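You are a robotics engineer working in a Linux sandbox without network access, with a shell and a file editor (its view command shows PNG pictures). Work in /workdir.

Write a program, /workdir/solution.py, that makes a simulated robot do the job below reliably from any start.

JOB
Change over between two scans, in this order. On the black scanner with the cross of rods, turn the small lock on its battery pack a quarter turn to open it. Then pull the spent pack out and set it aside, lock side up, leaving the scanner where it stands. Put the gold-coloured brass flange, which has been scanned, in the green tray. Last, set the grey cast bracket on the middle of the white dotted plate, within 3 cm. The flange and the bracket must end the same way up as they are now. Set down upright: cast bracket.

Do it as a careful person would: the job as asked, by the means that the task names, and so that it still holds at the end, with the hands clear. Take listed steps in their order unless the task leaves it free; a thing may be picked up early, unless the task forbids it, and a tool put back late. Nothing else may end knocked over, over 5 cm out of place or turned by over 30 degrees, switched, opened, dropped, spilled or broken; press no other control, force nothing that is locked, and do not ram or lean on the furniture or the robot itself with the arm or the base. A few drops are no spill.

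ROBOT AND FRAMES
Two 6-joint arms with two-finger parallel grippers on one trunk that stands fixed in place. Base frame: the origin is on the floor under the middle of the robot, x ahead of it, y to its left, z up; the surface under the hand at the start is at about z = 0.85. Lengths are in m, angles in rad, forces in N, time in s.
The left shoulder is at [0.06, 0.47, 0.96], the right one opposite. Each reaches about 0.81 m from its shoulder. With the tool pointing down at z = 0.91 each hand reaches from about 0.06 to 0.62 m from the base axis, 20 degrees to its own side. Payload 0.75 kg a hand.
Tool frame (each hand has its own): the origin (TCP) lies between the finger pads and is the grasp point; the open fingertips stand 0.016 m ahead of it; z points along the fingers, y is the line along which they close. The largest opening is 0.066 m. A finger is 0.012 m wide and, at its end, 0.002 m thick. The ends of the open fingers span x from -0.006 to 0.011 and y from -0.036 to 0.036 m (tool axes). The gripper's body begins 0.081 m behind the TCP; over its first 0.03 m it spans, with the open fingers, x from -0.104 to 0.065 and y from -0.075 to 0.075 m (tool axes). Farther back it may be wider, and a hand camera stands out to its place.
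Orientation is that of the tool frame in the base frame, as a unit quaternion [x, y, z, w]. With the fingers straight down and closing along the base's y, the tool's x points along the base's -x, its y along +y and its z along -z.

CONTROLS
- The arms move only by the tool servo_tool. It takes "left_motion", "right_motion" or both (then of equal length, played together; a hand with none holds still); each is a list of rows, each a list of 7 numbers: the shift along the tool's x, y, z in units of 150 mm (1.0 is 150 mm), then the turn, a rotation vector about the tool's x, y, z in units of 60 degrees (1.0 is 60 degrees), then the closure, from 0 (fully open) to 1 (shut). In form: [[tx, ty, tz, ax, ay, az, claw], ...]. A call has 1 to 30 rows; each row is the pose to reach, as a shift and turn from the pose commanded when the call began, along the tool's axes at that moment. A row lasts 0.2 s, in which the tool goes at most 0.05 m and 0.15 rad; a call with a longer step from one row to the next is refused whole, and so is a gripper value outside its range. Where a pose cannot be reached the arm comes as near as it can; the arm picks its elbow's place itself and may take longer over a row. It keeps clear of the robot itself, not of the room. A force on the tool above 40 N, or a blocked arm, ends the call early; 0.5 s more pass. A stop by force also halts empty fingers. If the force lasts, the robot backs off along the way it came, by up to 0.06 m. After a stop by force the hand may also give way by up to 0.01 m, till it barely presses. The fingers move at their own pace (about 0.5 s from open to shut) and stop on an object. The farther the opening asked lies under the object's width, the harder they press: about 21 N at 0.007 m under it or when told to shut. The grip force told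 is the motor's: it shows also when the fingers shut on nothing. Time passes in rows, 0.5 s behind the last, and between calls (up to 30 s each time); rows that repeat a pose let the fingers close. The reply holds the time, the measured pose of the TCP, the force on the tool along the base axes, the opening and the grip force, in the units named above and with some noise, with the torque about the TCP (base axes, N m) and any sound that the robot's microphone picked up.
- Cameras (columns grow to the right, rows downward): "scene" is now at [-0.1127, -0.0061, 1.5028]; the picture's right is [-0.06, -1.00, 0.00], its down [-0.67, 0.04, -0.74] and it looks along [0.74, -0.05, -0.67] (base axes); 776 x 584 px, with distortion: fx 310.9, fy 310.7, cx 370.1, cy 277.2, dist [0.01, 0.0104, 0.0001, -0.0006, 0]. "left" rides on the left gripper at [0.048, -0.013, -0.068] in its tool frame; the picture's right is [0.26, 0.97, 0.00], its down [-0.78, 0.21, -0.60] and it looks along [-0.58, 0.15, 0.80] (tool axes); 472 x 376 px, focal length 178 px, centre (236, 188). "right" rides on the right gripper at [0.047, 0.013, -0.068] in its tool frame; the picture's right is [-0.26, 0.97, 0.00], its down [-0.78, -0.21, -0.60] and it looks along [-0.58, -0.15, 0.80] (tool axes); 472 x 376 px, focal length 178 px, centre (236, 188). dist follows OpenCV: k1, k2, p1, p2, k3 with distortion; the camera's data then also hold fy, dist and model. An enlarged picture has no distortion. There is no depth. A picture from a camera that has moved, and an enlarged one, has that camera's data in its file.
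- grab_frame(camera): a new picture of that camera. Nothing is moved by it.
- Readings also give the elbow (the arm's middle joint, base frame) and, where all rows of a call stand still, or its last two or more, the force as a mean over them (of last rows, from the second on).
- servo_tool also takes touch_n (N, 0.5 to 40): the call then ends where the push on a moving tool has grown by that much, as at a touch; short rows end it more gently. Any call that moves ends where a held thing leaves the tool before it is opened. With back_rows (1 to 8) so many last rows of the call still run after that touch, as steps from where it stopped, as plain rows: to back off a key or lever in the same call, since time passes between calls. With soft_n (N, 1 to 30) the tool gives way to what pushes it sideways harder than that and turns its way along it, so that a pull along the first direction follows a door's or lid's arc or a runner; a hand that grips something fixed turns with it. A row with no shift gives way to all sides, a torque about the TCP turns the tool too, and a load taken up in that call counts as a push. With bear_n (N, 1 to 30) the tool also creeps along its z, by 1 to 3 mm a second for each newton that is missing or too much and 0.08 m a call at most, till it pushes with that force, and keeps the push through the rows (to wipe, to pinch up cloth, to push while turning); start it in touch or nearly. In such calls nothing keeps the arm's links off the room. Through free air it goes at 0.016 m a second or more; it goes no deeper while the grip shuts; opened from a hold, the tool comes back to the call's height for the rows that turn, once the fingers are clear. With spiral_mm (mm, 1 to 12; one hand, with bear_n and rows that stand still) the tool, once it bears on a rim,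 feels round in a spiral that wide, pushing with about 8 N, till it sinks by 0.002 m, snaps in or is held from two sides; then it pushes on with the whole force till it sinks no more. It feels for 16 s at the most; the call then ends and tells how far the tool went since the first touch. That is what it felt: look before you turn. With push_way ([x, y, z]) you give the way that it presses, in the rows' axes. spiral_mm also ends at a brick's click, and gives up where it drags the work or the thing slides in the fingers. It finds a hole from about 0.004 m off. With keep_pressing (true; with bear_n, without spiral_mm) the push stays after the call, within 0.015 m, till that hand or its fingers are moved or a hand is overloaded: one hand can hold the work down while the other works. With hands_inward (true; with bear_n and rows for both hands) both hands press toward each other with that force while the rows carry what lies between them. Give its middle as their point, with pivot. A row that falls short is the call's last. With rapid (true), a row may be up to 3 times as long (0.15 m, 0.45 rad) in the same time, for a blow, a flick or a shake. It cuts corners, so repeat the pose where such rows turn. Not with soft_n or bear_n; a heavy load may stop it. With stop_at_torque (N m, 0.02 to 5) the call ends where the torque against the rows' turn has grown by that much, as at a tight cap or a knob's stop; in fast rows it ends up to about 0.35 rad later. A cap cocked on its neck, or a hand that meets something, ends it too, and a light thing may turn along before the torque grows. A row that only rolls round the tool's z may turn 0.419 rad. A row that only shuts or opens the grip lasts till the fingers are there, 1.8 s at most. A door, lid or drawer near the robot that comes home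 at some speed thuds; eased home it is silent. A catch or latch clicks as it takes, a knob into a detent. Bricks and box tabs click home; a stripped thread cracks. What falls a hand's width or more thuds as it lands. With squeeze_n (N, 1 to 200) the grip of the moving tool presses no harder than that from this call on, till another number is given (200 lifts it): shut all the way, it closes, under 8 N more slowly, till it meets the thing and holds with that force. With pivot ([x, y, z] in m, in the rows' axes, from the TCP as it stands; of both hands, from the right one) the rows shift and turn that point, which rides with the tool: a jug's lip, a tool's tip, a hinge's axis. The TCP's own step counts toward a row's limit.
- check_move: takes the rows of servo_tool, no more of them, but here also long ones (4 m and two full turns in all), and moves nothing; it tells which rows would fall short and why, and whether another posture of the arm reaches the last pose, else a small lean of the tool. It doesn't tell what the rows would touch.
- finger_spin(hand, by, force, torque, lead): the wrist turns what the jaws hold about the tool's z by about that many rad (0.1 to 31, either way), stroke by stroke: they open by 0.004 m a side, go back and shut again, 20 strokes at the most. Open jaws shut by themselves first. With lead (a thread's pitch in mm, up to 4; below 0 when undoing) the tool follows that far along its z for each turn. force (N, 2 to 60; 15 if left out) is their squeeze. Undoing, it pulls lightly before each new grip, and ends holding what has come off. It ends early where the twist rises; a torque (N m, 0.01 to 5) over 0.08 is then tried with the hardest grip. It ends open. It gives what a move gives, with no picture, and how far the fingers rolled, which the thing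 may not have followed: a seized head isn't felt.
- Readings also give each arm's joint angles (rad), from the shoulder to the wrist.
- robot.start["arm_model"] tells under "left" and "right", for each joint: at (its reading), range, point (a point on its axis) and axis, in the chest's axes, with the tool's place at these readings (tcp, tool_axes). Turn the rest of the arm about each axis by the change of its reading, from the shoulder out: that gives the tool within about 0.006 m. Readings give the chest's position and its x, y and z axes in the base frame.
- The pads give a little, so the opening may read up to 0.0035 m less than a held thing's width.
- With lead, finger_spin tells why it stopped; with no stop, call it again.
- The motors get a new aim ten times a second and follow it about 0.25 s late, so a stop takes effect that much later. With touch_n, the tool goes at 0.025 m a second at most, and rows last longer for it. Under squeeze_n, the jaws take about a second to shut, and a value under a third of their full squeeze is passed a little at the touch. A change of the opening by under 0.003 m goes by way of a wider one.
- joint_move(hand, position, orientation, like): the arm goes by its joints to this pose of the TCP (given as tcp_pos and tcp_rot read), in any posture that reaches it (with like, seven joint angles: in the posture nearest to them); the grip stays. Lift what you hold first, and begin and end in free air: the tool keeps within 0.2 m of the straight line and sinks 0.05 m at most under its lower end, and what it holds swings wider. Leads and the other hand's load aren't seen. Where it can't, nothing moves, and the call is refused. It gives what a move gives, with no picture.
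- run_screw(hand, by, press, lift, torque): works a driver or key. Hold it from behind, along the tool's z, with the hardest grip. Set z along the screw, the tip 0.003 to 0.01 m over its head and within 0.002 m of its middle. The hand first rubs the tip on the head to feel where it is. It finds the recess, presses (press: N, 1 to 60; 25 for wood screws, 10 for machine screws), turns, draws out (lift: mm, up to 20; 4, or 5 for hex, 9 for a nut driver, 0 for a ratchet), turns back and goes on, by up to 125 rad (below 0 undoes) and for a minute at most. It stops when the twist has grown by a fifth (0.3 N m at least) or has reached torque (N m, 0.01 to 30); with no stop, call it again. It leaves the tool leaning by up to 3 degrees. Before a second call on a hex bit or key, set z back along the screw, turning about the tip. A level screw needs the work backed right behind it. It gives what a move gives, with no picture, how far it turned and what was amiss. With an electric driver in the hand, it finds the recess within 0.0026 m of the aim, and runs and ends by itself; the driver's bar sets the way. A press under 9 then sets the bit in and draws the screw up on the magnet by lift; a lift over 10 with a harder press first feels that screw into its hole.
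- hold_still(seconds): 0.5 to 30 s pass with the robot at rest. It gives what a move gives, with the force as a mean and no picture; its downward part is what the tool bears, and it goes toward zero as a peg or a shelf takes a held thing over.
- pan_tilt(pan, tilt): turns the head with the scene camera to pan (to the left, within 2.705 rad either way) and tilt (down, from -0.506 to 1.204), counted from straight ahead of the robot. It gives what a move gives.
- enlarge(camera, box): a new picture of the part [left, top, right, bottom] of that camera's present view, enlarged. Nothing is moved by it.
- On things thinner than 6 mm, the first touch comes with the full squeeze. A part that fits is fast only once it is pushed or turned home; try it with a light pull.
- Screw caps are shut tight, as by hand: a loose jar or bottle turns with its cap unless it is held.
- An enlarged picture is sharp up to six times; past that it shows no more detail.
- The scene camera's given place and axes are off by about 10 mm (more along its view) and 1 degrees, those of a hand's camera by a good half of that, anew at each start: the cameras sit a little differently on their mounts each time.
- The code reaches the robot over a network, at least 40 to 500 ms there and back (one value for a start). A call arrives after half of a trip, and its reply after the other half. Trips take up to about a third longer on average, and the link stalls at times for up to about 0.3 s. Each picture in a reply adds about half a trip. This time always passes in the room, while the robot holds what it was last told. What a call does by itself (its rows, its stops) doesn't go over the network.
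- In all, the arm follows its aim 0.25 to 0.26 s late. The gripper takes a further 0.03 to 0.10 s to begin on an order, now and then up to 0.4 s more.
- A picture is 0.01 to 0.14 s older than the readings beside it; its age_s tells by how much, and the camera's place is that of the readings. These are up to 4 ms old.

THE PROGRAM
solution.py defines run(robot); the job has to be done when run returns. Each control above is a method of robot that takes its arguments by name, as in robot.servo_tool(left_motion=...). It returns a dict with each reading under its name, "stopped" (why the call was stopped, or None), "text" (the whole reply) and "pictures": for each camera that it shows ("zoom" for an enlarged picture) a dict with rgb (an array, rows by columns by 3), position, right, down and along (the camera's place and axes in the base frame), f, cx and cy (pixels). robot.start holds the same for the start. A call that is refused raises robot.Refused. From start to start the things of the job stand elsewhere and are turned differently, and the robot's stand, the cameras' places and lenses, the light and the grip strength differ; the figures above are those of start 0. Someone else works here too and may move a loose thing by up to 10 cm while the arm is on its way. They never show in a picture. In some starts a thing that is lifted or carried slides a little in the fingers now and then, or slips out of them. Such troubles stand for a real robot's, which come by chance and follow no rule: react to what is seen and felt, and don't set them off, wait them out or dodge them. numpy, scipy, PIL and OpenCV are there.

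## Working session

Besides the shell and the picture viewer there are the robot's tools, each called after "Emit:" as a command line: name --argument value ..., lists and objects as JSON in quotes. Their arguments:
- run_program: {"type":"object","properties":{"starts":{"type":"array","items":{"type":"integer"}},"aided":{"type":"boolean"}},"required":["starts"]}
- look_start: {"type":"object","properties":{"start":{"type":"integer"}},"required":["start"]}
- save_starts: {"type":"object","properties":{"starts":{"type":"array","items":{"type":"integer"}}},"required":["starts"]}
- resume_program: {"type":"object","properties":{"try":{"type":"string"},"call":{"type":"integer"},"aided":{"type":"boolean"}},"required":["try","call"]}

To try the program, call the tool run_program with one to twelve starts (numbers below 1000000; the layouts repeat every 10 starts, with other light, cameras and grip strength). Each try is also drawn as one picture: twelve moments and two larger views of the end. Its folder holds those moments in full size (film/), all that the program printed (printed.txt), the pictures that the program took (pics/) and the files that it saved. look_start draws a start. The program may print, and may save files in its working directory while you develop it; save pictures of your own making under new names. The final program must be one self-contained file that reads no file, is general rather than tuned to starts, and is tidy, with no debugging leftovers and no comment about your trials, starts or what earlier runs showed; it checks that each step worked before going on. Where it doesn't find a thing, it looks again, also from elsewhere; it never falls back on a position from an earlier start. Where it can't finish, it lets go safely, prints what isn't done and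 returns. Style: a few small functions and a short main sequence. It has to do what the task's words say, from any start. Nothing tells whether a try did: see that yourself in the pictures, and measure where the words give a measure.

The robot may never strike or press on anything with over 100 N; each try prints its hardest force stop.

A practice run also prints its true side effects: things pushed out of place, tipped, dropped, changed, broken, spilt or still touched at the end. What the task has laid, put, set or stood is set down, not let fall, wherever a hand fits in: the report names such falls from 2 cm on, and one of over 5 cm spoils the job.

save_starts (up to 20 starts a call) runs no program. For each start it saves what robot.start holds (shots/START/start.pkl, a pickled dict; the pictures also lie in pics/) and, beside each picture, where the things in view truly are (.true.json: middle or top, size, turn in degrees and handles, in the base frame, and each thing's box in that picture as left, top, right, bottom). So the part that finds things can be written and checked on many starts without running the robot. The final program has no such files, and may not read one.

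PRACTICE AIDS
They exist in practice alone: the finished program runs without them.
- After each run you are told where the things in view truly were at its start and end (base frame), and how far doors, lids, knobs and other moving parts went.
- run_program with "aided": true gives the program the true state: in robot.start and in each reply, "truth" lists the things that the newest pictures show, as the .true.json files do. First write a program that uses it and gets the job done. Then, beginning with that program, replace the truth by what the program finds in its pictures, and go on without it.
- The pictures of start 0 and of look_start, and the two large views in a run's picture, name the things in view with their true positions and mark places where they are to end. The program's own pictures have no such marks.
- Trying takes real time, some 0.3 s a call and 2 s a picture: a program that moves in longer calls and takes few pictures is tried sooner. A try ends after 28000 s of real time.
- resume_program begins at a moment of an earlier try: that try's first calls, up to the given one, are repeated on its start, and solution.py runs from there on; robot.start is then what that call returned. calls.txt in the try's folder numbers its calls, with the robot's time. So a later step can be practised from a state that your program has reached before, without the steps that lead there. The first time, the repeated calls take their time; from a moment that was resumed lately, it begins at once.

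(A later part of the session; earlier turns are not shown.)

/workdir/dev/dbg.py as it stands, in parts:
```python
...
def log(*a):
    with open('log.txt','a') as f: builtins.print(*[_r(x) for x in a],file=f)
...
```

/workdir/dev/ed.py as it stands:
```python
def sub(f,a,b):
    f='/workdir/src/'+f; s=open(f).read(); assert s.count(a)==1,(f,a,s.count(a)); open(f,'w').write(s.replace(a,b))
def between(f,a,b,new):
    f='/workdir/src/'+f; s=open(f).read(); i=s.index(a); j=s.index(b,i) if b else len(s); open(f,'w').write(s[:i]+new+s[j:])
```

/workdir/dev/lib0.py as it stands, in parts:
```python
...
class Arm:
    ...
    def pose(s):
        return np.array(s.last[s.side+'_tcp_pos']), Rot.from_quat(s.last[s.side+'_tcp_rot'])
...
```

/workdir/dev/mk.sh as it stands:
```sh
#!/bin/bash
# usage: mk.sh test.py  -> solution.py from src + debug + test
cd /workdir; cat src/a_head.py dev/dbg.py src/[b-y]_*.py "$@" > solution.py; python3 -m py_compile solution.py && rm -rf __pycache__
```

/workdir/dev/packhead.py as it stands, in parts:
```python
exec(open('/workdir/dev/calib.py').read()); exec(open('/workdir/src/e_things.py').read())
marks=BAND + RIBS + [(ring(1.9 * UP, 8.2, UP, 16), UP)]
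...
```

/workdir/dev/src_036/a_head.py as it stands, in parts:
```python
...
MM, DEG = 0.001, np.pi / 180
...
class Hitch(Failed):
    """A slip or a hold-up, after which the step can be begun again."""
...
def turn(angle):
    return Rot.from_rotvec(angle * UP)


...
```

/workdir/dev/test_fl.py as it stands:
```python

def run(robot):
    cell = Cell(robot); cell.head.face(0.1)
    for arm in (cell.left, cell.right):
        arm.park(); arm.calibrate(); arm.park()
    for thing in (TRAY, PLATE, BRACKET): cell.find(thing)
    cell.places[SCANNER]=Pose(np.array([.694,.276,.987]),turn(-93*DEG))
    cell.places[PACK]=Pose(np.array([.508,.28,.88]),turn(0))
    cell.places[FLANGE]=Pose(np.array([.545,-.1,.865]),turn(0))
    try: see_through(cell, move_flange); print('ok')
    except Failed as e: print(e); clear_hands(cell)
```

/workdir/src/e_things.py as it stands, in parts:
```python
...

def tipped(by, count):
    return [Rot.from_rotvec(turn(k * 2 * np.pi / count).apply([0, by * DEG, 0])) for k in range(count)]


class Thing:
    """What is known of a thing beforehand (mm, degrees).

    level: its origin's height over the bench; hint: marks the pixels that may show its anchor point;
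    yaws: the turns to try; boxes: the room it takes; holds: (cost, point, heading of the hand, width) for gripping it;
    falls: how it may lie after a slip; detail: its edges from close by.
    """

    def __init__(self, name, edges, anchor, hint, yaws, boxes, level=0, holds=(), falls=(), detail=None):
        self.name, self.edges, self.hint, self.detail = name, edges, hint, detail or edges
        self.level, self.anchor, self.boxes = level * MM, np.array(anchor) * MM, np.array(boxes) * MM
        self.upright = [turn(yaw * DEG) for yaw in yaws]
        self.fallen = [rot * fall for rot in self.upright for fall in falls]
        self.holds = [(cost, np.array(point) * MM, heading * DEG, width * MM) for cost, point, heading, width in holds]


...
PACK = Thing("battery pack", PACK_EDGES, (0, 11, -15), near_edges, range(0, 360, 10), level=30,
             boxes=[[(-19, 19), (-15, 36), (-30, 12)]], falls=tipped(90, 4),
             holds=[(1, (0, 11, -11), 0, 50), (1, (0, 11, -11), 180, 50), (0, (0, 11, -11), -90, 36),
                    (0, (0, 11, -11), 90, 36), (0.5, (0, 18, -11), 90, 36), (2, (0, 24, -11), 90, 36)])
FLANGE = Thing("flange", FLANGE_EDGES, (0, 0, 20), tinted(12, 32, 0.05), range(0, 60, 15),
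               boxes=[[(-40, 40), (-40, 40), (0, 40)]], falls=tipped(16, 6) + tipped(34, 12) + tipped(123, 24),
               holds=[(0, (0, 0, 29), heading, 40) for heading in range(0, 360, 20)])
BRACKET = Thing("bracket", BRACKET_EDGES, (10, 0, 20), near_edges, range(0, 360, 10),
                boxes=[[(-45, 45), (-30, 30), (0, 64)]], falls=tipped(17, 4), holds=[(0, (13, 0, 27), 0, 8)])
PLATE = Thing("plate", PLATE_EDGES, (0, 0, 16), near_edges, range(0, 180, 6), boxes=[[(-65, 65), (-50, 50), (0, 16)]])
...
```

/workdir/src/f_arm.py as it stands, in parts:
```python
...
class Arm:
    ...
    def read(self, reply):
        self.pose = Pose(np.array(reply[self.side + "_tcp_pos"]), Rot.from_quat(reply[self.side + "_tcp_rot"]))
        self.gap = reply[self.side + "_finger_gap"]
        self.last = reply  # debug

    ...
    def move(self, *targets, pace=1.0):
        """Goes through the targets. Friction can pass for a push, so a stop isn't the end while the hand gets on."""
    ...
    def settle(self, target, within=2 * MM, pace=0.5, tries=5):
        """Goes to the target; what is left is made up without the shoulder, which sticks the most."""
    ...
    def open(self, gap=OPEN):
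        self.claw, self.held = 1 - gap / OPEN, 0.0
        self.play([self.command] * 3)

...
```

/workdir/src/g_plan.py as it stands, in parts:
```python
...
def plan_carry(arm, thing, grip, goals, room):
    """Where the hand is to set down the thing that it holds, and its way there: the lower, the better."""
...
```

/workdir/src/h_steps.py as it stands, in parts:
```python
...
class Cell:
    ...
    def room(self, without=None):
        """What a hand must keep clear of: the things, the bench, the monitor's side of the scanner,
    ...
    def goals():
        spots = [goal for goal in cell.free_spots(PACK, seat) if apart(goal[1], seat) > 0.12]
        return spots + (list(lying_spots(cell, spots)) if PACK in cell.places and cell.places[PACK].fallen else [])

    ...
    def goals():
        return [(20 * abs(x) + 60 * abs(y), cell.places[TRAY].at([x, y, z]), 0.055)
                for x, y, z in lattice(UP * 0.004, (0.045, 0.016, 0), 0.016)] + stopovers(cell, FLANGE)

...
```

View /workdir/pics/m.png

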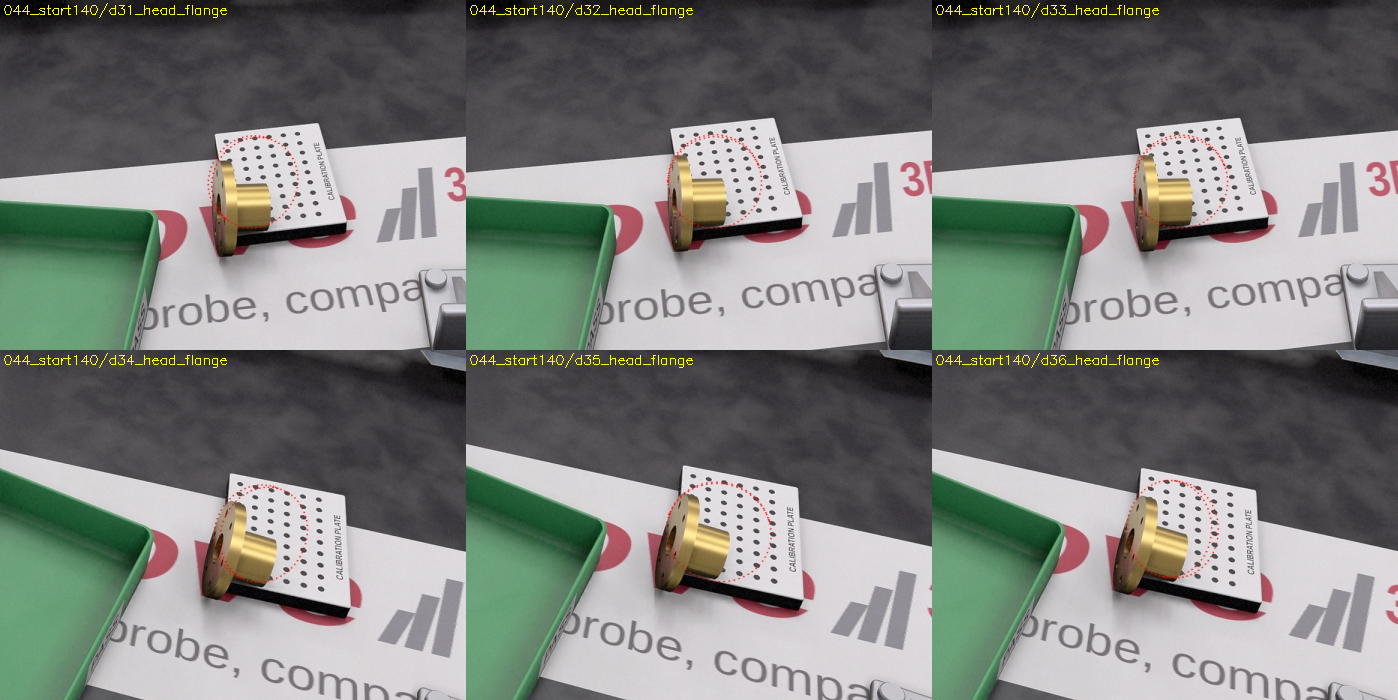

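```bash
cd /workdir && cat > /tmp/e.py <<'EOF'
exec(open('/workdir/dev/ed.py').read())
between('e_things.py',"def tipped(","class Thing",'''def tipped(tilts, count):
    """Turns that tip a thing by each of these angles, in so many directions."""
    return [Rot.from_rotvec(turn(k * 2 * np.pi / count).apply([0, tilt * DEG, 0]))
            for tilt in tilts for k in range(count)]


''')
sub('e_things.py',"falls=tipped(16, 6) + tipped(34, 12) + tipped(123, 24),","falls=tipped(range(15, 140, 12), 12),")
sub('e_things.py',"tipped(90, 4)","tipped([90], 4)")
sub('e_things.py',"tipped(17, 4)","tipped([17], 4)")
EOF
python3 /tmp/e.py; sed -i 's/\[.508,.28,.88\]/[.508,.297,.88]/' dev/test_fl.py; dev/mk.sh dev/test_fl.py; awk '$2>250 && $2<272' runs/044_start140/calls.txt; grep -E "gripped" runs/044_start14[0689]/log.txt | cut -c1-140; sed -n '/putting the flange/,/setting the bracket/p' runs/044_start146/log.txt | grep -E "head tray|carry|plan"; sed -n '/setting the bracket/,$p' runs/044_start148/log.txt | grep -E "head plate|carry|plan"
```

```text
114 250.7 s servo_tool
115 252.5 s servo_tool
116 257.1 s servo_tool
117 258.5 s servo_tool
118 260.2 s servo_tool
119 265.8 s servo_tool
120 266.0 s enlarge
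121 266.4 s enlarge
122 266.9 s enlarge
123 267.6 s enlarge
124 268.0 s enlarge
125 268.4 s enlarge
126 270.4 s enlarge
127 270.9 s enlarge
128 271.4 s enlarge
runs/044_start140/log.txt:   gripped t 189.5 pos [705.3 274.7 988.7] F [-0.2, -0.7, 0.7] gap 35.9 26.4
runs/044_start140/log.txt:   gripped t 248.7 pos [542.8 -99.  902.5] F [-2.4, -0.4, 5.3] gap 39.8 27.2
runs/044_start146/log.txt:   gripped t 154.7 pos [657.2 357.9 984. ] F [-10.3, 3.1, 0.9] gap 35.9 32.6
runs/044_start146/log.txt:   gripped t 196.4 pos [ 587.5 -143.1  905.6] F [-4.7, -3.4, 3.4] gap 39.3 33.4
runs/044_start146/log.txt:   gripped t 243.4 pos [464.5  21.5 887.3] F [-4.2, 3.3, 4.4] gap 39.3 33.3
runs/044_start146/log.txt:   gripped t 309.4 pos [ 438.2 -240.1  884.5] F [10.7, 4.0, 5.2] gap 7.8 33.4
runs/044_start148/log.txt:   gripped t 153.7 pos [571.3 336.9 981.7] F [3.1, -1.1, 8.1] gap 35.2 32.7
runs/044_start148/log.txt:   gripped t 196.0 pos [ 541.3 -197.7  902.6] F [-2.6, -0.8, 5.2] gap 40.5 33.3
runs/044_start148/log.txt:   gripped t 244.5 pos [ 341.7 -324.5  886.1] F [-3.5, -1.0, 6.1] gap 7.6 33.7
runs/044_start149/log.txt:   gripped t 170.5 pos [611.9 296.9 982.9] F [6.7, -2.4, 11.4] gap 35.2 31.0
runs/044_start149/log.txt:   gripped t 220.0 pos [535.9 -89.6 906.1] F [-1.5, 0.1, 5.8] gap 39.2 30.9
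runs/044_start149/log.txt:   gripped t 260.2 pos [530.8 -93.3 903.4] F [-8.4, -8.2, 2.7] gap 39.6 30.9
runs/044_start149/log.txt:   gripped t 310.3 pos [ 436.8 -194.7  884.7] F [0.4, 2.3, 5.7] gap 7.6 30.9
  head tray 0.73 [637.2  82.9 842.2] 142.98 tilt 0.23
plan grip flange 26.54 ['right', 45.0, 20.31, 40.0, 33.4, 500.99]
plan grip flange 15.51 ['right', 39.0, 36.18, 40.0, 28.6, 503.25]
carry flange 13.12 [460.  10. 850.] rise 40.0 clear 43.67
  head tray 0.27 [629.6  75.1 848.8] 144.2 tilt 1.36
  head tray 0.59 [637.2  69.1 840.3] 142.42 tilt 0.37
  head tray 0.59 [634.7  68.6 842.5] 142.44 tilt 0.61
  head tray 0.4 [575.6  57.4 856.6] 52.52 tilt 1.43
carry flange 12.45 [460.  10. 850.] rise 49.73 clear 43.67
  head tray 0.57 [635.   68.5 842.3] 142.37 tilt 0.58
  head tray 0.73 [636.8  69.  840.6] 142.4 tilt 0.39
plan grip flange 16.98 ['left', 42.0, -31.04, 40.0, 17.98, 495.58]
plan grip flange 7.81 ['left', 42.0, -28.31, 40.0, 15.02, 485.4]
carry flange 4.9 [590.1  95.5 854. ] rise 60.0 clear 20.72
  head tray 0.36 [611.9  72.7 861.6] 143.01 tilt 1.17
  head tray 0.64 [636.1  83.7 839.6] 142.94 tilt 0.39
carry flange 2.16 [588.  109.6 854. ] rise 75.04 clear 20.49
  head tray 0.65 [635.2  83.6 840.4] 142.95 tilt 0.43
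  head tray 0.75 [635.7  83.4 839.9] 142.93 tilt 0.36
  head plate 0.21 [ 545.  -208.1  847.9] 1.71 tilt 1.91
  head plate 0.71 [ 527.5 -190.1  869.6] 0.66 tilt 0.5
plan grip bracket 10.54 ['right', 18.0, 12.25, 8.0, 55.94, 283.66]
plan grip bracket 0.56 ['right', 18.0, 7.29, 8.0, 43.16, 281.92]
carry bracket 0.61 [ 547.7 -196.4  866. ] rise 20.0 clear 49.64
  head plate 0.17 [ 550.4 -197.5  848.8] -0.92 tilt 1.52
  head plate 0.53 [ 522.8 -184.2  864.8] 0.75 tilt 0.06
  head plate 0.47 [ 522.5 -184.   865.4] -179.15 tilt 0.17
  head plate 0.33 [ 529.8 -173.9  857.8] 0.06 tilt 0.95
carry bracket 0.07 [ 537.7 -188.7  866. ] rise 20.0 clear 49.64
  head plate 0.49 [ 524.  -184.5  863.5] 0.74 tilt 0.03
  head plate 0.49 [ 523.1 -184.3  864.3] 0.74 tilt 0.07
  head plate 0.39 [ 509.6 -184.6  864.1] 0.45 tilt 1.23
  head plate 0.36 [ 526.7 -187.   861.5] 179.19 tilt 1.74
  head plate 0.47 [ 524.4 -184.7  863.1] 0.72 tilt 0.08
  head plate 0.48 [ 523.7 -184.4  863.8] 0.75 tilt 0.11
  head plate 0.44 [ 523.7 -184.4  863.8] -179.26 tilt 0.02
```

Emit:
resume_program --try "044_start140" --call 119

```text
start 140: the program ran to its end; ended at 377 s after 61 calls; force stops 0; side effects: none; picture: runs/045_start140/film.png
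truly, at the start (base frame, m): scanner battery lock middle [0.692, 0.276, 0.992], turned to 0.0 degrees (shut 0.0, open 90.0); laser scanner middle [0.652, 0.279, 0.939], turned -94.0 degrees; brass flange middle [0.54, -0.09, 0.886], turned 0.0 degrees; pass tray top [0.395, 0.114, 0.854], turned 167.0 degrees; cast bracket middle [0.376, -0.219, 0.882], turned 174.0 degrees; calibration plate middle [0.54, -0.09, 0.858], turned 0.0 degrees; parts tray middle [0.395, 0.114, 0.872], turned 167.0 degrees
truly, at the end (base frame, m): scanner battery lock middle [0.509, 0.297, 0.885], turned to 90.0 degrees (shut 0.0, open 90.0); laser scanner middle [0.653, 0.28, 0.939], turned -93.0 degrees; brass flange middle [0.37, 0.132, 0.874], turned 137.0 degrees; pass tray top [0.393, 0.112, 0.854], turned 168.0 degrees; cast bracket middle [0.376, -0.219, 0.882], turned 174.0 degrees; calibration plate middle [0.54, -0.095, 0.858], turned 3.0 degrees; parts tray middle [0.393, 0.112, 0.872], turned 168.0 degrees
truly, parts that move: scanner battery lock turns from 0 (shut) to 90 (open) degrees: 0 at the start, 0 to 90 on the way, 90 at the end; scan button slides from 0 (shut) to 3 (open) mm: -0 at the start, -0 to -0 on the way, -0 at the end; clear button slides from 0 (shut) to 3 (open) mm: -0 at the start, -0 to -0 on the way, -0 at the end; print button slides from 0 (shut) to 3 (open) mm: -0 at the start, -0 to -0 on the way, -0 at the end; mode dial turns from -55 (shut) to 55 (open) degrees: -55 at the start, -55 to -55 on the way, -55 at the end; light button slides from 0 (shut) to 3 (open) mm: -0 at the start, -0 to -0 on the way, -0 at the end
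ok
```

```bash
cd /workdir && grep -v -e '-> d' -e settle runs/045_start140/log.txt | cut -c1-170 | sed -n 8,60p; for n in 147 167 177 140; do grep -E "down t|deeper|shut t|turned t" runs/044_start$n/log.txt; done
```

```text
  head tray 0.62 [398.3 106.4 849.2] 167.19 tilt 0.68
  head flange 0.22 [ 545.8 -102.4  861.2] -1.54 tilt 3.96
  head flange 0.25 [536.9 -84.3 858. ] 46.51 tilt 7.72
  head flange 0.26 [536.1 -88.6 846.1] 27.61 tilt 7.0
  head flange 0.76 [483.5 -45.5 890.3] -3.52 tilt 97.64
plan grip flange 22.41 ['right', 42.46, 9.65, 9.5, 44.97, 485.73]
  head flange 0.44 [487.3 -45.7 885.9] -3.18 tilt 97.5
  hand flange 0.66 [490.2 -46.6 885.8] -4.39 lean [-57.    0.6   0. ] off [ 6.7 -1.1 -4.5]
plan grip flange 12.42 ['right', 42.28, 6.05, 9.5, 38.64, 495.29]
  hand flange 0.56 [491.  -45.9 886. ] -6.62 lean [-57.    3.4   0. ] off [0.9 0.7 0.2]
   gripped t 334.3 pos [466.2 -50.4 918.1] F [1.2, 6.0, 7.3] gap 8.8 26.9
   lifted t 336.3 pos [463.8 -52.5 920. ] F [-1.1, -2.4, -12.9] gap 8.8 27.3
carry flange 8.06 [368.5 113.  884. ] rise 70.0 clear 9.58
  carried [ 1.9 -1.8  8.3]
  head tray 0.5 [398.5 106.6 848.8] 167.23 tilt 0.72
  lowered [  1.3  -0.5 -21. ] [0.0, 2.3, 1.8]
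  lowered [  2.1   0.4 -25.2] [1.1, 1.2, 4.8]
  lowered [  2.5   1.5 -26.4] [1.0, 0.0, 8.9]
   opened t 365.3 pos [356.8  98.1 912.8] F [0.1, 0.2, 3.9] gap 65.3 0.0
  hand flange 0.32 [393.8 120.2 901.1] 153.79 lean [ 38.8 -12.3   0. ] off [25.3  7.2 17.1]
  head flange 0.16 [368.6 111.3 884.5] 146.68 tilt 48.59
  head flange 0.8 [369.6 122.5 857.2] 16.25 tilt 0.6
  head tray 0.62 [396.9 103.5 849.2] 167.27 tilt 0.68
   down t 77.7 pos [ 701.6  228.7 1010.3] F [-26.6, 11.5, -3.4] gap 19.2 0.0
   deeper t 81.2 pos [ 700.1  229.  1007.6] F [-26.3, 12.4, -6.0] gap 10.2 0.1
   shut t 83.0 pos [ 700.6  228.8 1009. ] F [-4.2, 1.1, 4.6] gap 5.0 29.1
   turned t 92.2 pos [ 702.6  225.5 1014.9] F [-3.0, 0.3, 9.6] gap 3.1 29.0
   down t 76.8 pos [ 701.6  228.9 1010.6] F [-26.4, 11.1, -4.7] gap 19.5 0.1
   deeper t 80.1 pos [ 700.7  228.5 1008.4] F [-5.6, 1.9, 2.2] gap 10.5 0.2
   shut t 81.7 pos [ 700.6  229.4 1007.8] F [-14.8, 6.0, -0.5] gap 6.0 32.8
   turned t 90.8 pos [ 703.1  230.  1014.6] F [-12.0, 3.9, 5.7] gap 2.7 32.5
   down t 70.0 pos [ 702.2  227.7 1011. ] F [9.1, -5.5, 7.8] gap 18.7 0.0
   deeper t 73.4 pos [ 699.8  227.9 1007.3] F [-14.8, 6.5, 0.2] gap 9.5 0.2
   shut t 75.0 pos [ 700.3  228.1 1008.2] F [-20.7, 9.5, 0.1] gap 6.1 23.3
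   turned t 83.9 pos [ 702.9  229.  1015.4] F [-6.5, 1.1, 8.7] gap 2.9 32.9
   down t 78.1 pos [ 684.4  274.1 1013.9] F [-24.9, 7.0, -6.2] gap 17.4 0.0
   deeper t 81.6 pos [ 684.1  273.9 1013.4] F [4.3, -1.3, 6.8] gap 10.4 0.1
   shut t 83.2 pos [ 684.2  274.  1012.9] F [-25.6, 5.7, -0.5] gap 6.0 26.9
   turned t 93.0 pos [ 689.5  281.6 1016.5] F [11.9, -1.8, 11.7] gap 3.9 26.7
```

```bash
cd /workdir && cat > dev/test_drop.py <<'EOF'

_carry, _dropped = carry, set()
def carry(cell, arm, thing, grip, goals, onto):
    if thing not in _dropped:
        _dropped.add(thing)
        rng = np.random.default_rng(int(abs(arm.pose.pos.sum()) * 1e7))
        put, way = plan_carry(arm, thing, grip, goals(), cell.room(thing))
        arm.settle(way[0], within=6 * MM, tries=1)
        k = rng.integers(len(way) // 3 if thing is not PACK else 1, len(way))
        arm.move(*way[1:k + 1] or way[:1], pace=0.6)
        log("SLIP test", thing.name, k, len(way), arm.pose.pos / MM)
        arm.open()
        raise Hitch("test drop")
    return _carry(cell, arm, thing, grip, goals, onto)
EOF
dev/mk.sh dev/test_drop.py
```

```text
(no output)
```

Emit:
run_program --starts '[160,161,162,163,164,165,166,187,168,169]'

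```text
start 160: the program ran to its end; ended at 351 s after 127 calls; force stops 0; side effects: scanner/cap tipped; picture: runs/046_start160/film.png
truly, at the start (base frame, m): scanner battery lock middle [0.692, 0.276, 0.992], turned to 0.0 degrees (shut 0.0, open 90.0); laser scanner middle [0.652, 0.279, 0.939], turned -94.0 degrees; brass flange middle [0.54, -0.09, 0.886], turned 0.0 degrees; pass tray top [0.395, 0.114, 0.854], turned 167.0 degrees; cast bracket middle [0.376, -0.219, 0.882], turned 174.0 degrees; calibration plate middle [0.54, -0.09, 0.858], turned 0.0 degrees; upright monitor middle [0.54, 0.661, 1.185], turned 0.0 degrees; parts tray middle [0.395, 0.114, 0.872], turned 167.0 degrees
truly, at the end (base frame, m): scanner battery lock middle [0.764, 0.392, 0.868], turned to 90.0 degrees (shut 0.0, open 90.0); laser scanner middle [0.653, 0.278, 0.939], turned -91.0 degrees; brass flange middle [0.54, -0.09, 0.886], turned 0.0 degrees; pass tray top [0.395, 0.114, 0.854], turned 167.0 degrees; cast bracket middle [0.376, -0.219, 0.882], turned 174.0 degrees; calibration plate middle [0.54, -0.09, 0.858], turned 0.0 degrees; parts tray middle [0.395, 0.114, 0.872], turned 167.0 degrees
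truly, parts that move: scanner battery lock turns from 0 (shut) to 90 (open) degrees: 0 at the start, 0 to 90 on the way, 90 at the end; print button slides from 0 (shut) to 3 (open) mm: -0 at the start, -0 to -0 on the way, -0 at the end; mode dial turns from -55 (shut) to 55 (open) degrees: -55 at the start, -55 to -55 on the way, -55 at the end; scan button slides from 0 (shut) to 3 (open) mm: -0 at the start, -0 to -0 on the way, -0 at the end; clear button slides from 0 (shut) to 3 (open) mm: -0 at the start, -0 to -0 on the way, -0 at the end; light button slides from 0 (shut) to 3 (open) mm: -0 at the start, -0 to -0 on the way, -0 at the end
Stopped: the battery pack is not to be seen on the bench. Not done: setting the pack aside, putting the flange in the tray, setting the bracket on the plate.

start 161: the program ran to its end; ended at 491 s after 254 calls; force stops 0; side effects: none; picture: runs/046_start161/film.png
truly, at the start (base frame, m): scanner battery lock middle [0.604, 0.372, 0.992], turned to 0.0 degrees (shut 0.0, open 90.0); laser scanner middle [0.6, 0.332, 0.939], turned -6.0 degrees; brass flange middle [0.54, -0.09, 0.886], turned 0.0 degrees; pass tray top [0.383, 0.128, 0.854], turned 9.0 degrees; cast bracket middle [0.33, -0.141, 0.882], turned -63.0 degrees; calibration plate middle [0.54, -0.09, 0.858], turned 0.0 degrees; upright monitor middle [0.54, 0.661, 1.185], turned 0.0 degrees; scan button middle [0.622, -0.6, 0.904], slid to -0.0 (shut 0.0, open 0.003); clear button middle [0.622, -0.645, 0.904], slid to -0.0 (shut 0.0, open 0.003)
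truly, at the end (base frame, m): scanner battery lock middle [0.485, 0.37, 0.885], turned to 90.0 degrees (shut 0.0, open 90.0); laser scanner middle [0.601, 0.332, 0.939], turned -4.0 degrees; brass flange middle [0.361, 0.11, 0.874], turned 37.0 degrees; pass tray top [0.383, 0.128, 0.854], turned 9.0 degrees; cast bracket middle [0.537, -0.091, 0.898], turned 39.0 degrees; calibration plate middle [0.54, -0.09, 0.858], turned 0.0 degrees; parts tray middle [0.383, 0.128, 0.872], turned 9.0 degrees; battery pack middle [0.488, 0.38, 0.865], turned -16.0 degrees
truly, parts that move: scanner battery lock turns from 0 (shut) to 90 (open) degrees: 0 at the start, 0 to 90 on the way, 90 at the end; scan button slides from 0 (shut) to 3 (open) mm: -0 at the start, -0 to -0 on the way, -0 at the end; clear button slides from 0 (shut) to 3 (open) mm: -0 at the start, -0 to -0 on the way, -0 at the end; mode dial turns from -55 (shut) to 55 (open) degrees: -55 at the start, -55 to -55 on the way, -55 at the end; print button slides from 0 (shut) to 3 (open) mm: -0 at the start, -0 to -0 on the way, -0 at the end; light button slides from 0 (shut) to 3 (open) mm: -0 at the start, -0 to -0 on the way, -0 at the end; cell top drawer slides from 0 (shut) to 400 (open) mm: 0 at the start, 0 to 0 on the way, 0 at the end
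The change-over is done.

start 162: the program ran to its end; ended at 516 s after 257 calls; force stops 0; side effects: none; picture: runs/046_start162/film.png
truly, at the start (base frame, m): scanner battery lock middle [0.614, 0.343, 0.992], turned to 0.0 degrees (shut 0.0, open 90.0); laser scanner middle [0.653, 0.334, 0.939], turned 78.0 degrees; brass flange middle [0.54, -0.19, 0.886], turned 0.0 degrees; pass tray top [0.418, 0.056, 0.854], turned 5.0 degrees; cast bracket middle [0.365, -0.224, 0.882], turned 61.0 degrees; calibration plate middle [0.54, -0.19, 0.858], turned 0.0 degrees; upright monitor middle [0.54, 0.561, 1.185], turned 0.0 degrees; parts tray middle [0.418, 0.056, 0.872], turned 5.0 degrees
truly, at the end (base frame, m): scanner battery lock middle [0.506, 0.308, 0.885], turned to 90.0 degrees (shut 0.0, open 90.0); laser scanner middle [0.653, 0.338, 0.939], turned 82.0 degrees; brass flange middle [0.456, 0.034, 0.874], turned 37.0 degrees; pass tray top [0.421, 0.044, 0.854], turned 7.0 degrees; cast bracket middle [0.54, -0.195, 0.898], turned 32.0 degrees; calibration plate middle [0.54, -0.19, 0.858], turned 0.0 degrees; upright monitor middle [0.54, 0.561, 1.185], turned 0.0 degrees
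truly, parts that move: scanner battery lock turns from 0 (shut) to 90 (open) degrees: 0 at the start, 0 to 90 on the way, 90 at the end; scan button slides from 0 (shut) to 3 (open) mm: -0 at the start, -0 to -0 on the way, -0 at the end; clear button slides from 0 (shut) to 3 (open) mm: -0 at the start, -0 to -0 on the way, -0 at the end; cell top drawer slides from 0 (shut) to 400 (open) mm: 0 at the start, 0 to 0 on the way, 0 at the end
The change-over is done.

start 163: the program ran to its end; ended at 326 s after 198 calls; force stops 0; side effects: flange spare tipped; flange spare was dropped, not set down; brass flange was let fall 6 cm into its place; picture: runs/046_start163/film.png
truly, at the start (base frame, m): scanner battery lock middle [0.586, 0.345, 0.992], turned to 0.0 degrees (shut 0.0, open 90.0); laser scanner middle [0.616, 0.32, 0.939], turned 49.0 degrees; brass flange middle [0.54, -0.09, 0.886], turned 0.0 degrees; pass tray top [0.503, 0.097, 0.854], turned -177.0 degrees; cast bracket middle [0.374, -0.142, 0.882], turned -66.0 degrees; calibration plate middle [0.54, -0.09, 0.858], turned 0.0 degrees; upright monitor middle [0.54, 0.661, 1.185], turned 0.0 degrees; parts tray middle [0.503, 0.097, 0.872], turned -177.0 degrees
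truly, at the end (base frame, m): scanner battery lock middle [0.467, 0.353, 0.885], turned to 90.0 degrees (shut 0.0, open 90.0); laser scanner middle [0.617, 0.333, 0.939], turned 65.0 degrees; brass flange middle [0.481, 0.106, 0.874], turned 13.0 degrees; cast bracket middle [0.374, -0.142, 0.882], turned -66.0 degrees; calibration plate middle [0.54, -0.09, 0.858], turned 0.0 degrees; battery pack middle [0.456, 0.357, 0.865], turned 70.0 degrees
truly, parts that move: scanner battery lock turns from 0 (shut) to 90 (open) degrees: 0 at the start, 0 to 90 on the way, 90 at the end; clear button slides from 0 (shut) to 3 (open) mm: -0 at the start, -0 to -0 on the way, -0 at the end; print button slides from 0 (shut) to 3 (open) mm: -0 at the start, -0 to -0 on the way, -0 at the end; mode dial turns from -55 (shut) to 55 (open) degrees: -55 at the start, -55 to -55 on the way, -55 at the end; light button slides from 0 (shut) to 3 (open) mm: -0 at the start, -0 to -0 on the way, -0 at the end; scan button slides from 0 (shut) to 3 (open) mm: -0 at the start, -0 to -0 on the way, -0 at the end
Stopped: the flange is not to be seen on the bench. Not done: putting the flange in the tray, setting the bracket on the plate.

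start 164: the program ran to its end; ended at 710 s after 323 calls; force stops 12, the hardest at 49 N; side effects: scanner/cap tipped; picture: runs/046_start164/film.png
truly, at the start (base frame, m): scanner battery lock middle [0.589, 0.229, 0.992], turned to 0.0 degrees (shut 0.0, open 90.0); laser scanner middle [0.611, 0.196, 0.939], turned 33.0 degrees; brass flange middle [0.54, -0.19, 0.886], turned 0.0 degrees; pass tray top [0.366, -0.058, 0.854], turned -97.0 degrees; cast bracket middle [0.356, -0.239, 0.882], turned -91.0 degrees; calibration plate middle [0.54, -0.19, 0.858], turned 0.0 degrees; parts tray middle [0.366, -0.058, 0.872], turned -97.0 degrees; upright monitor middle [0.54, 0.561, 1.185], turned 0.0 degrees
truly, at the end (base frame, m): scanner battery lock middle [0.448, 0.114, 0.868], turned to 87.9 degrees (shut 0.0, open 90.0); laser scanner middle [0.613, 0.201, 0.939], turned 39.0 degrees; brass flange middle [0.54, -0.19, 0.886], turned 0.0 degrees; pass tray top [0.365, -0.083, 0.854], turned -98.0 degrees; cast bracket middle [0.356, -0.241, 0.882], turned -92.0 degrees; calibration plate middle [0.54, -0.19, 0.858], turned 0.0 degrees; upright monitor middle [0.54, 0.561, 1.185], turned 0.0 degrees
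truly, parts that move: scanner battery lock turns from 0 (shut) to 90 (open) degrees: 0 at the start, 0 to 87.9 on the way, 87.9 at the end; clear button slides from 0 (shut) to 3 (open) mm: -0 at the start, -0 to -0 on the way, -0 at the end; scan button slides from 0 (shut) to 3 (open) mm: -0 at the start, -0 to -0 on the way, -0 at the end; mode dial turns from -55 (shut) to 55 (open) degrees: -55 at the start, -55 to -55 on the way, -55 at the end; cell right door turns from 0 (shut) to 105 (open) degrees: 0 at the start, 0 to 0 on the way, 0 at the end
Stopped: the battery pack doesn't stay where it belongs. Not done: setting the pack aside, putting the flange in the tray, setting the bracket on the plate.

start 165: the program ran to its end; ended at 282 s after 130 calls; force stops 0; side effects: scanner/cap tipped; picture: runs/046_start165/film.png
truly, at the start (base frame, m): scanner battery lock middle [0.617, 0.201, 0.992], turned to 0.0 degrees (shut 0.0, open 90.0); laser scanner middle [0.656, 0.209, 0.939], turned 102.0 degrees; brass flange middle [0.54, -0.19, 0.886], turned 0.0 degrees; pass tray top [0.375, 0.005, 0.854], turned -107.0 degrees; cast bracket middle [0.333, -0.206, 0.882], turned 116.0 degrees; calibration plate middle [0.54, -0.19, 0.858], turned 0.0 degrees; parts tray middle [0.375, 0.005, 0.872], turned -107.0 degrees; battery pack middle [0.606, 0.198, 0.971], turned 102.0 degrees
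truly, at the end (base frame, m): scanner battery lock middle [0.506, 0.387, 0.868], turned to 89.4 degrees (shut 0.0, open 90.0); laser scanner middle [0.656, 0.207, 0.939], turned 103.0 degrees; brass flange middle [0.54, -0.19, 0.886], turned 0.0 degrees; pass tray top [0.375, 0.005, 0.854], turned -107.0 degrees; cast bracket middle [0.333, -0.206, 0.882], turned 116.0 degrees; calibration plate middle [0.54, -0.19, 0.858], turned 0.0 degrees; battery pack middle [0.483, 0.39, 0.868], turned -159.0 degrees; upright monitor middle [0.54, 0.561, 1.185], turned 0.0 degrees
truly, parts that move: scanner battery lock turns from 0 (shut) to 90 (open) degrees: 0 at the start, 0 to 90 on the way, 89.4 at the end; scan button slides from 0 (shut) to 3 (open) mm: -0 at the start, -0 to -0 on the way, -0 at the end; clear button slides from 0 (shut) to 3 (open) mm: -0 at the start, -0 to -0 on the way, -0 at the end
Stopped: the battery pack is out of reach. Not done: setting the pack aside, putting the flange in the tray, setting the bracket on the plate.

start 166: the program ran to its end; ended at 579 s after 266 calls; force stops 0; side effects: none; picture: runs/046_start166/film.png
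truly, at the start (base frame, m): scanner battery lock middle [0.669, 0.354, 0.992], turned to 0.0 degrees (shut 0.0, open 90.0); laser scanner middle [0.709, 0.354, 0.939], turned 90.0 degrees; brass flange middle [0.59, -0.14, 0.886], turned 0.0 degrees; pass tray top [0.622, 0.075, 0.854], turned 143.0 degrees; cast bracket middle [0.448, -0.246, 0.882], turned 148.0 degrees; calibration plate middle [0.59, -0.14, 0.858], turned 0.0 degrees; upright monitor middle [0.59, 0.611, 1.185], turned 0.0 degrees
truly, at the end (base frame, m): scanner battery lock middle [0.584, 0.263, 0.885], turned to 90.0 degrees (shut 0.0, open 90.0); laser scanner middle [0.707, 0.353, 0.939], turned 89.0 degrees; brass flange middle [0.585, 0.104, 0.874], turned 25.0 degrees; pass tray top [0.622, 0.075, 0.854], turned 143.0 degrees; cast bracket middle [0.588, -0.135, 0.898], turned 37.0 degrees; calibration plate middle [0.59, -0.14, 0.858], turned 0.0 degrees
truly, parts that move: scanner battery lock turns from 0 (shut) to 90 (open) degrees: 0 at the start, 0 to 90 on the way, 90 at the end; scan button slides from 0 (shut) to 3 (open) mm: -0 at the start, -0 to -0 on the way, -0 at the end; clear button slides from 0 (shut) to 3 (open) mm: -0 at the start, -0 to -0 on the way, -0 at the end; cell top drawer slides from 0 (shut) to 400 (open) mm: 0 at the start, 0 to 0 on the way, 0 at the end
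The change-over is done.

start 187: the program ran to its end; ended at 541 s after 250 calls; force stops 0; side effects: none; picture: runs/046_start187/film.png
truly, at the start (base frame, m): scanner battery lock middle [0.712, 0.226, 0.992], turned to 0.0 degrees (shut 0.0, open 90.0); laser scanner middle [0.752, 0.229, 0.939], turned 95.0 degrees; brass flange middle [0.54, -0.29, 0.886], turned 0.0 degrees; pass tray top [0.525, -0.045, 0.854], turned -34.0 degrees; cast bracket middle [0.339, -0.253, 0.882], turned 84.0 degrees; calibration plate middle [0.54, -0.29, 0.858], turned 0.0 degrees; upright monitor middle [0.54, 0.461, 1.185], turned 0.0 degrees; parts tray middle [0.525, -0.045, 0.872], turned -34.0 degrees
truly, at the end (base frame, m): scanner battery lock middle [0.604, 0.167, 0.885], turned to 88.1 degrees (shut 0.0, open 90.0); laser scanner middle [0.749, 0.227, 0.939], turned 92.0 degrees; brass flange middle [0.516, -0.043, 0.874], turned 42.0 degrees; pass tray top [0.526, -0.045, 0.854], turned -34.0 degrees; cast bracket middle [0.545, -0.284, 0.898], turned 20.0 degrees; calibration plate middle [0.54, -0.29, 0.858], turned 0.0 degrees; upright monitor middle [0.54, 0.461, 1.185], turned 0.0 degrees
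truly, parts that move: scanner battery lock turns from 0 (shut) to 90 (open) degrees: 0 at the start, 0 to 90 on the way, 88.1 at the end
The change-over is done.

start 168: the simulator could not run this start; take another

start 169: the program ran to its end; ended at 497 s after 247 calls; force stops 1, the hardest at 40 N; side effects: none; picture: runs/046_start169/film.png
truly, at the start (base frame, m): scanner battery lock middle [0.622, 0.292, 0.992], turned to 0.0 degrees (shut 0.0, open 90.0); laser scanner middle [0.661, 0.284, 0.939], turned 79.0 degrees; brass flange middle [0.54, -0.09, 0.886], turned 0.0 degrees; pass tray top [0.414, 0.144, 0.854], turned 41.0 degrees; cast bracket middle [0.425, -0.195, 0.882], turned -2.0 degrees; calibration plate middle [0.54, -0.09, 0.858], turned 0.0 degrees; upright monitor middle [0.54, 0.661, 1.185], turned 0.0 degrees; scan button middle [0.622, -0.6, 0.904], slid to -0.0 (shut 0.0, open 0.003); clear button middle [0.622, -0.645, 0.904], slid to -0.0 (shut 0.0, open 0.003)
truly, at the end (base frame, m): scanner battery lock middle [0.592, 0.158, 0.885], turned to 90.0 degrees (shut 0.0, open 90.0); laser scanner middle [0.66, 0.285, 0.939], turned 78.0 degrees; brass flange middle [0.399, 0.097, 0.874], turned 67.0 degrees; pass tray top [0.407, 0.136, 0.854], turned 48.0 degrees; cast bracket middle [0.534, -0.089, 0.898], turned 41.0 degrees; calibration plate middle [0.54, -0.09, 0.858], turned 0.0 degrees; parts tray middle [0.407, 0.136, 0.872], turned 48.0 degrees
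truly, parts that move: scanner battery lock turns from 0 (shut) to 90 (open) degrees: 0 at the start, 0 to 90 on the way, 90 at the end; scan button slides from 0 (shut) to 3 (open) mm: -0 at the start, -0 to -0 on the way, -0 at the end; clear button slides from 0 (shut) to 3 (open) mm: -0 at the start, -0 to -0 on the way, -0 at the end; mode dial turns from -55 (shut) to 55 (open) degrees: -55 at the start, -55 to -55 on the way, -55 at the end; print button slides from 0 (shut) to 3 (open) mm: -0 at the start, -0 to -0 on the way, -0 at the end; light button slides from 0 (shut) to 3 (open) mm: -0 at the start, -0 to -0 on the way, -0 at the end; cell top drawer slides from 0 (shut) to 400 (open) mm: 0 at the start, 0 to 0 on the way, 0 at the end
The change-over is done.
```

```bash
cd /workdir && ls && ls runs | tail -30 && wc -l src/*.py && cat dev/mk.sh && cat dev/final.py
```

```text
dev
pics
runs
shots
solution.py
src
start0
036_start119
036_start120
036_start126
036_start127
036_start130
037_start120
038_start120
039_start120
040_start120
041_start120
042_start120
043_start120
044_start140
044_start143
044_start146
044_start147
044_start148
044_start149
044_start167
044_start177
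045_start140
046_start160
046_start161
046_start162
046_start163
046_start164
046_start165
046_start166
046_start169
046_start187
   95 src/a_head.py
   60 src/b_shape.py
   56 src/c_models.py
  125 src/d_vision.py
  122 src/e_things.py
  204 src/f_arm.py
  165 src/g_plan.py
  300 src/h_steps.py
 1127 total
#!/bin/bash
# usage: mk.sh test.py  -> solution.py from src + debug + test
cd /workdir; cat src/a_head.py dev/dbg.py src/[b-y]_*.py "$@" > solution.py; python3 -m py_compile solution.py && rm -rf __pycache__
# builds the clean solution.py from src (without the logging lines)
import glob, re, py_compile, shutil
text = ''.join(open(f).read() for f in sorted(glob.glob('/workdir/src/[a-y]_*.py')))
lines = [l for l in text.split('\n') if not re.match(r'\s*(if \w+: )?(log|dump|state)\(', l) and '# debug' not in l]
open('/workdir/solution.py', 'w').write('\n'.join(lines))
py_compile.compile('/workdir/solution.py', doraise=True); shutil.rmtree('/workdir/__pycache__', ignore_errors=True)
print(len(lines), 'lines; longest', max(map(len, lines)), '; over 120:', sum(len(l) > 120 for l in lines))
```

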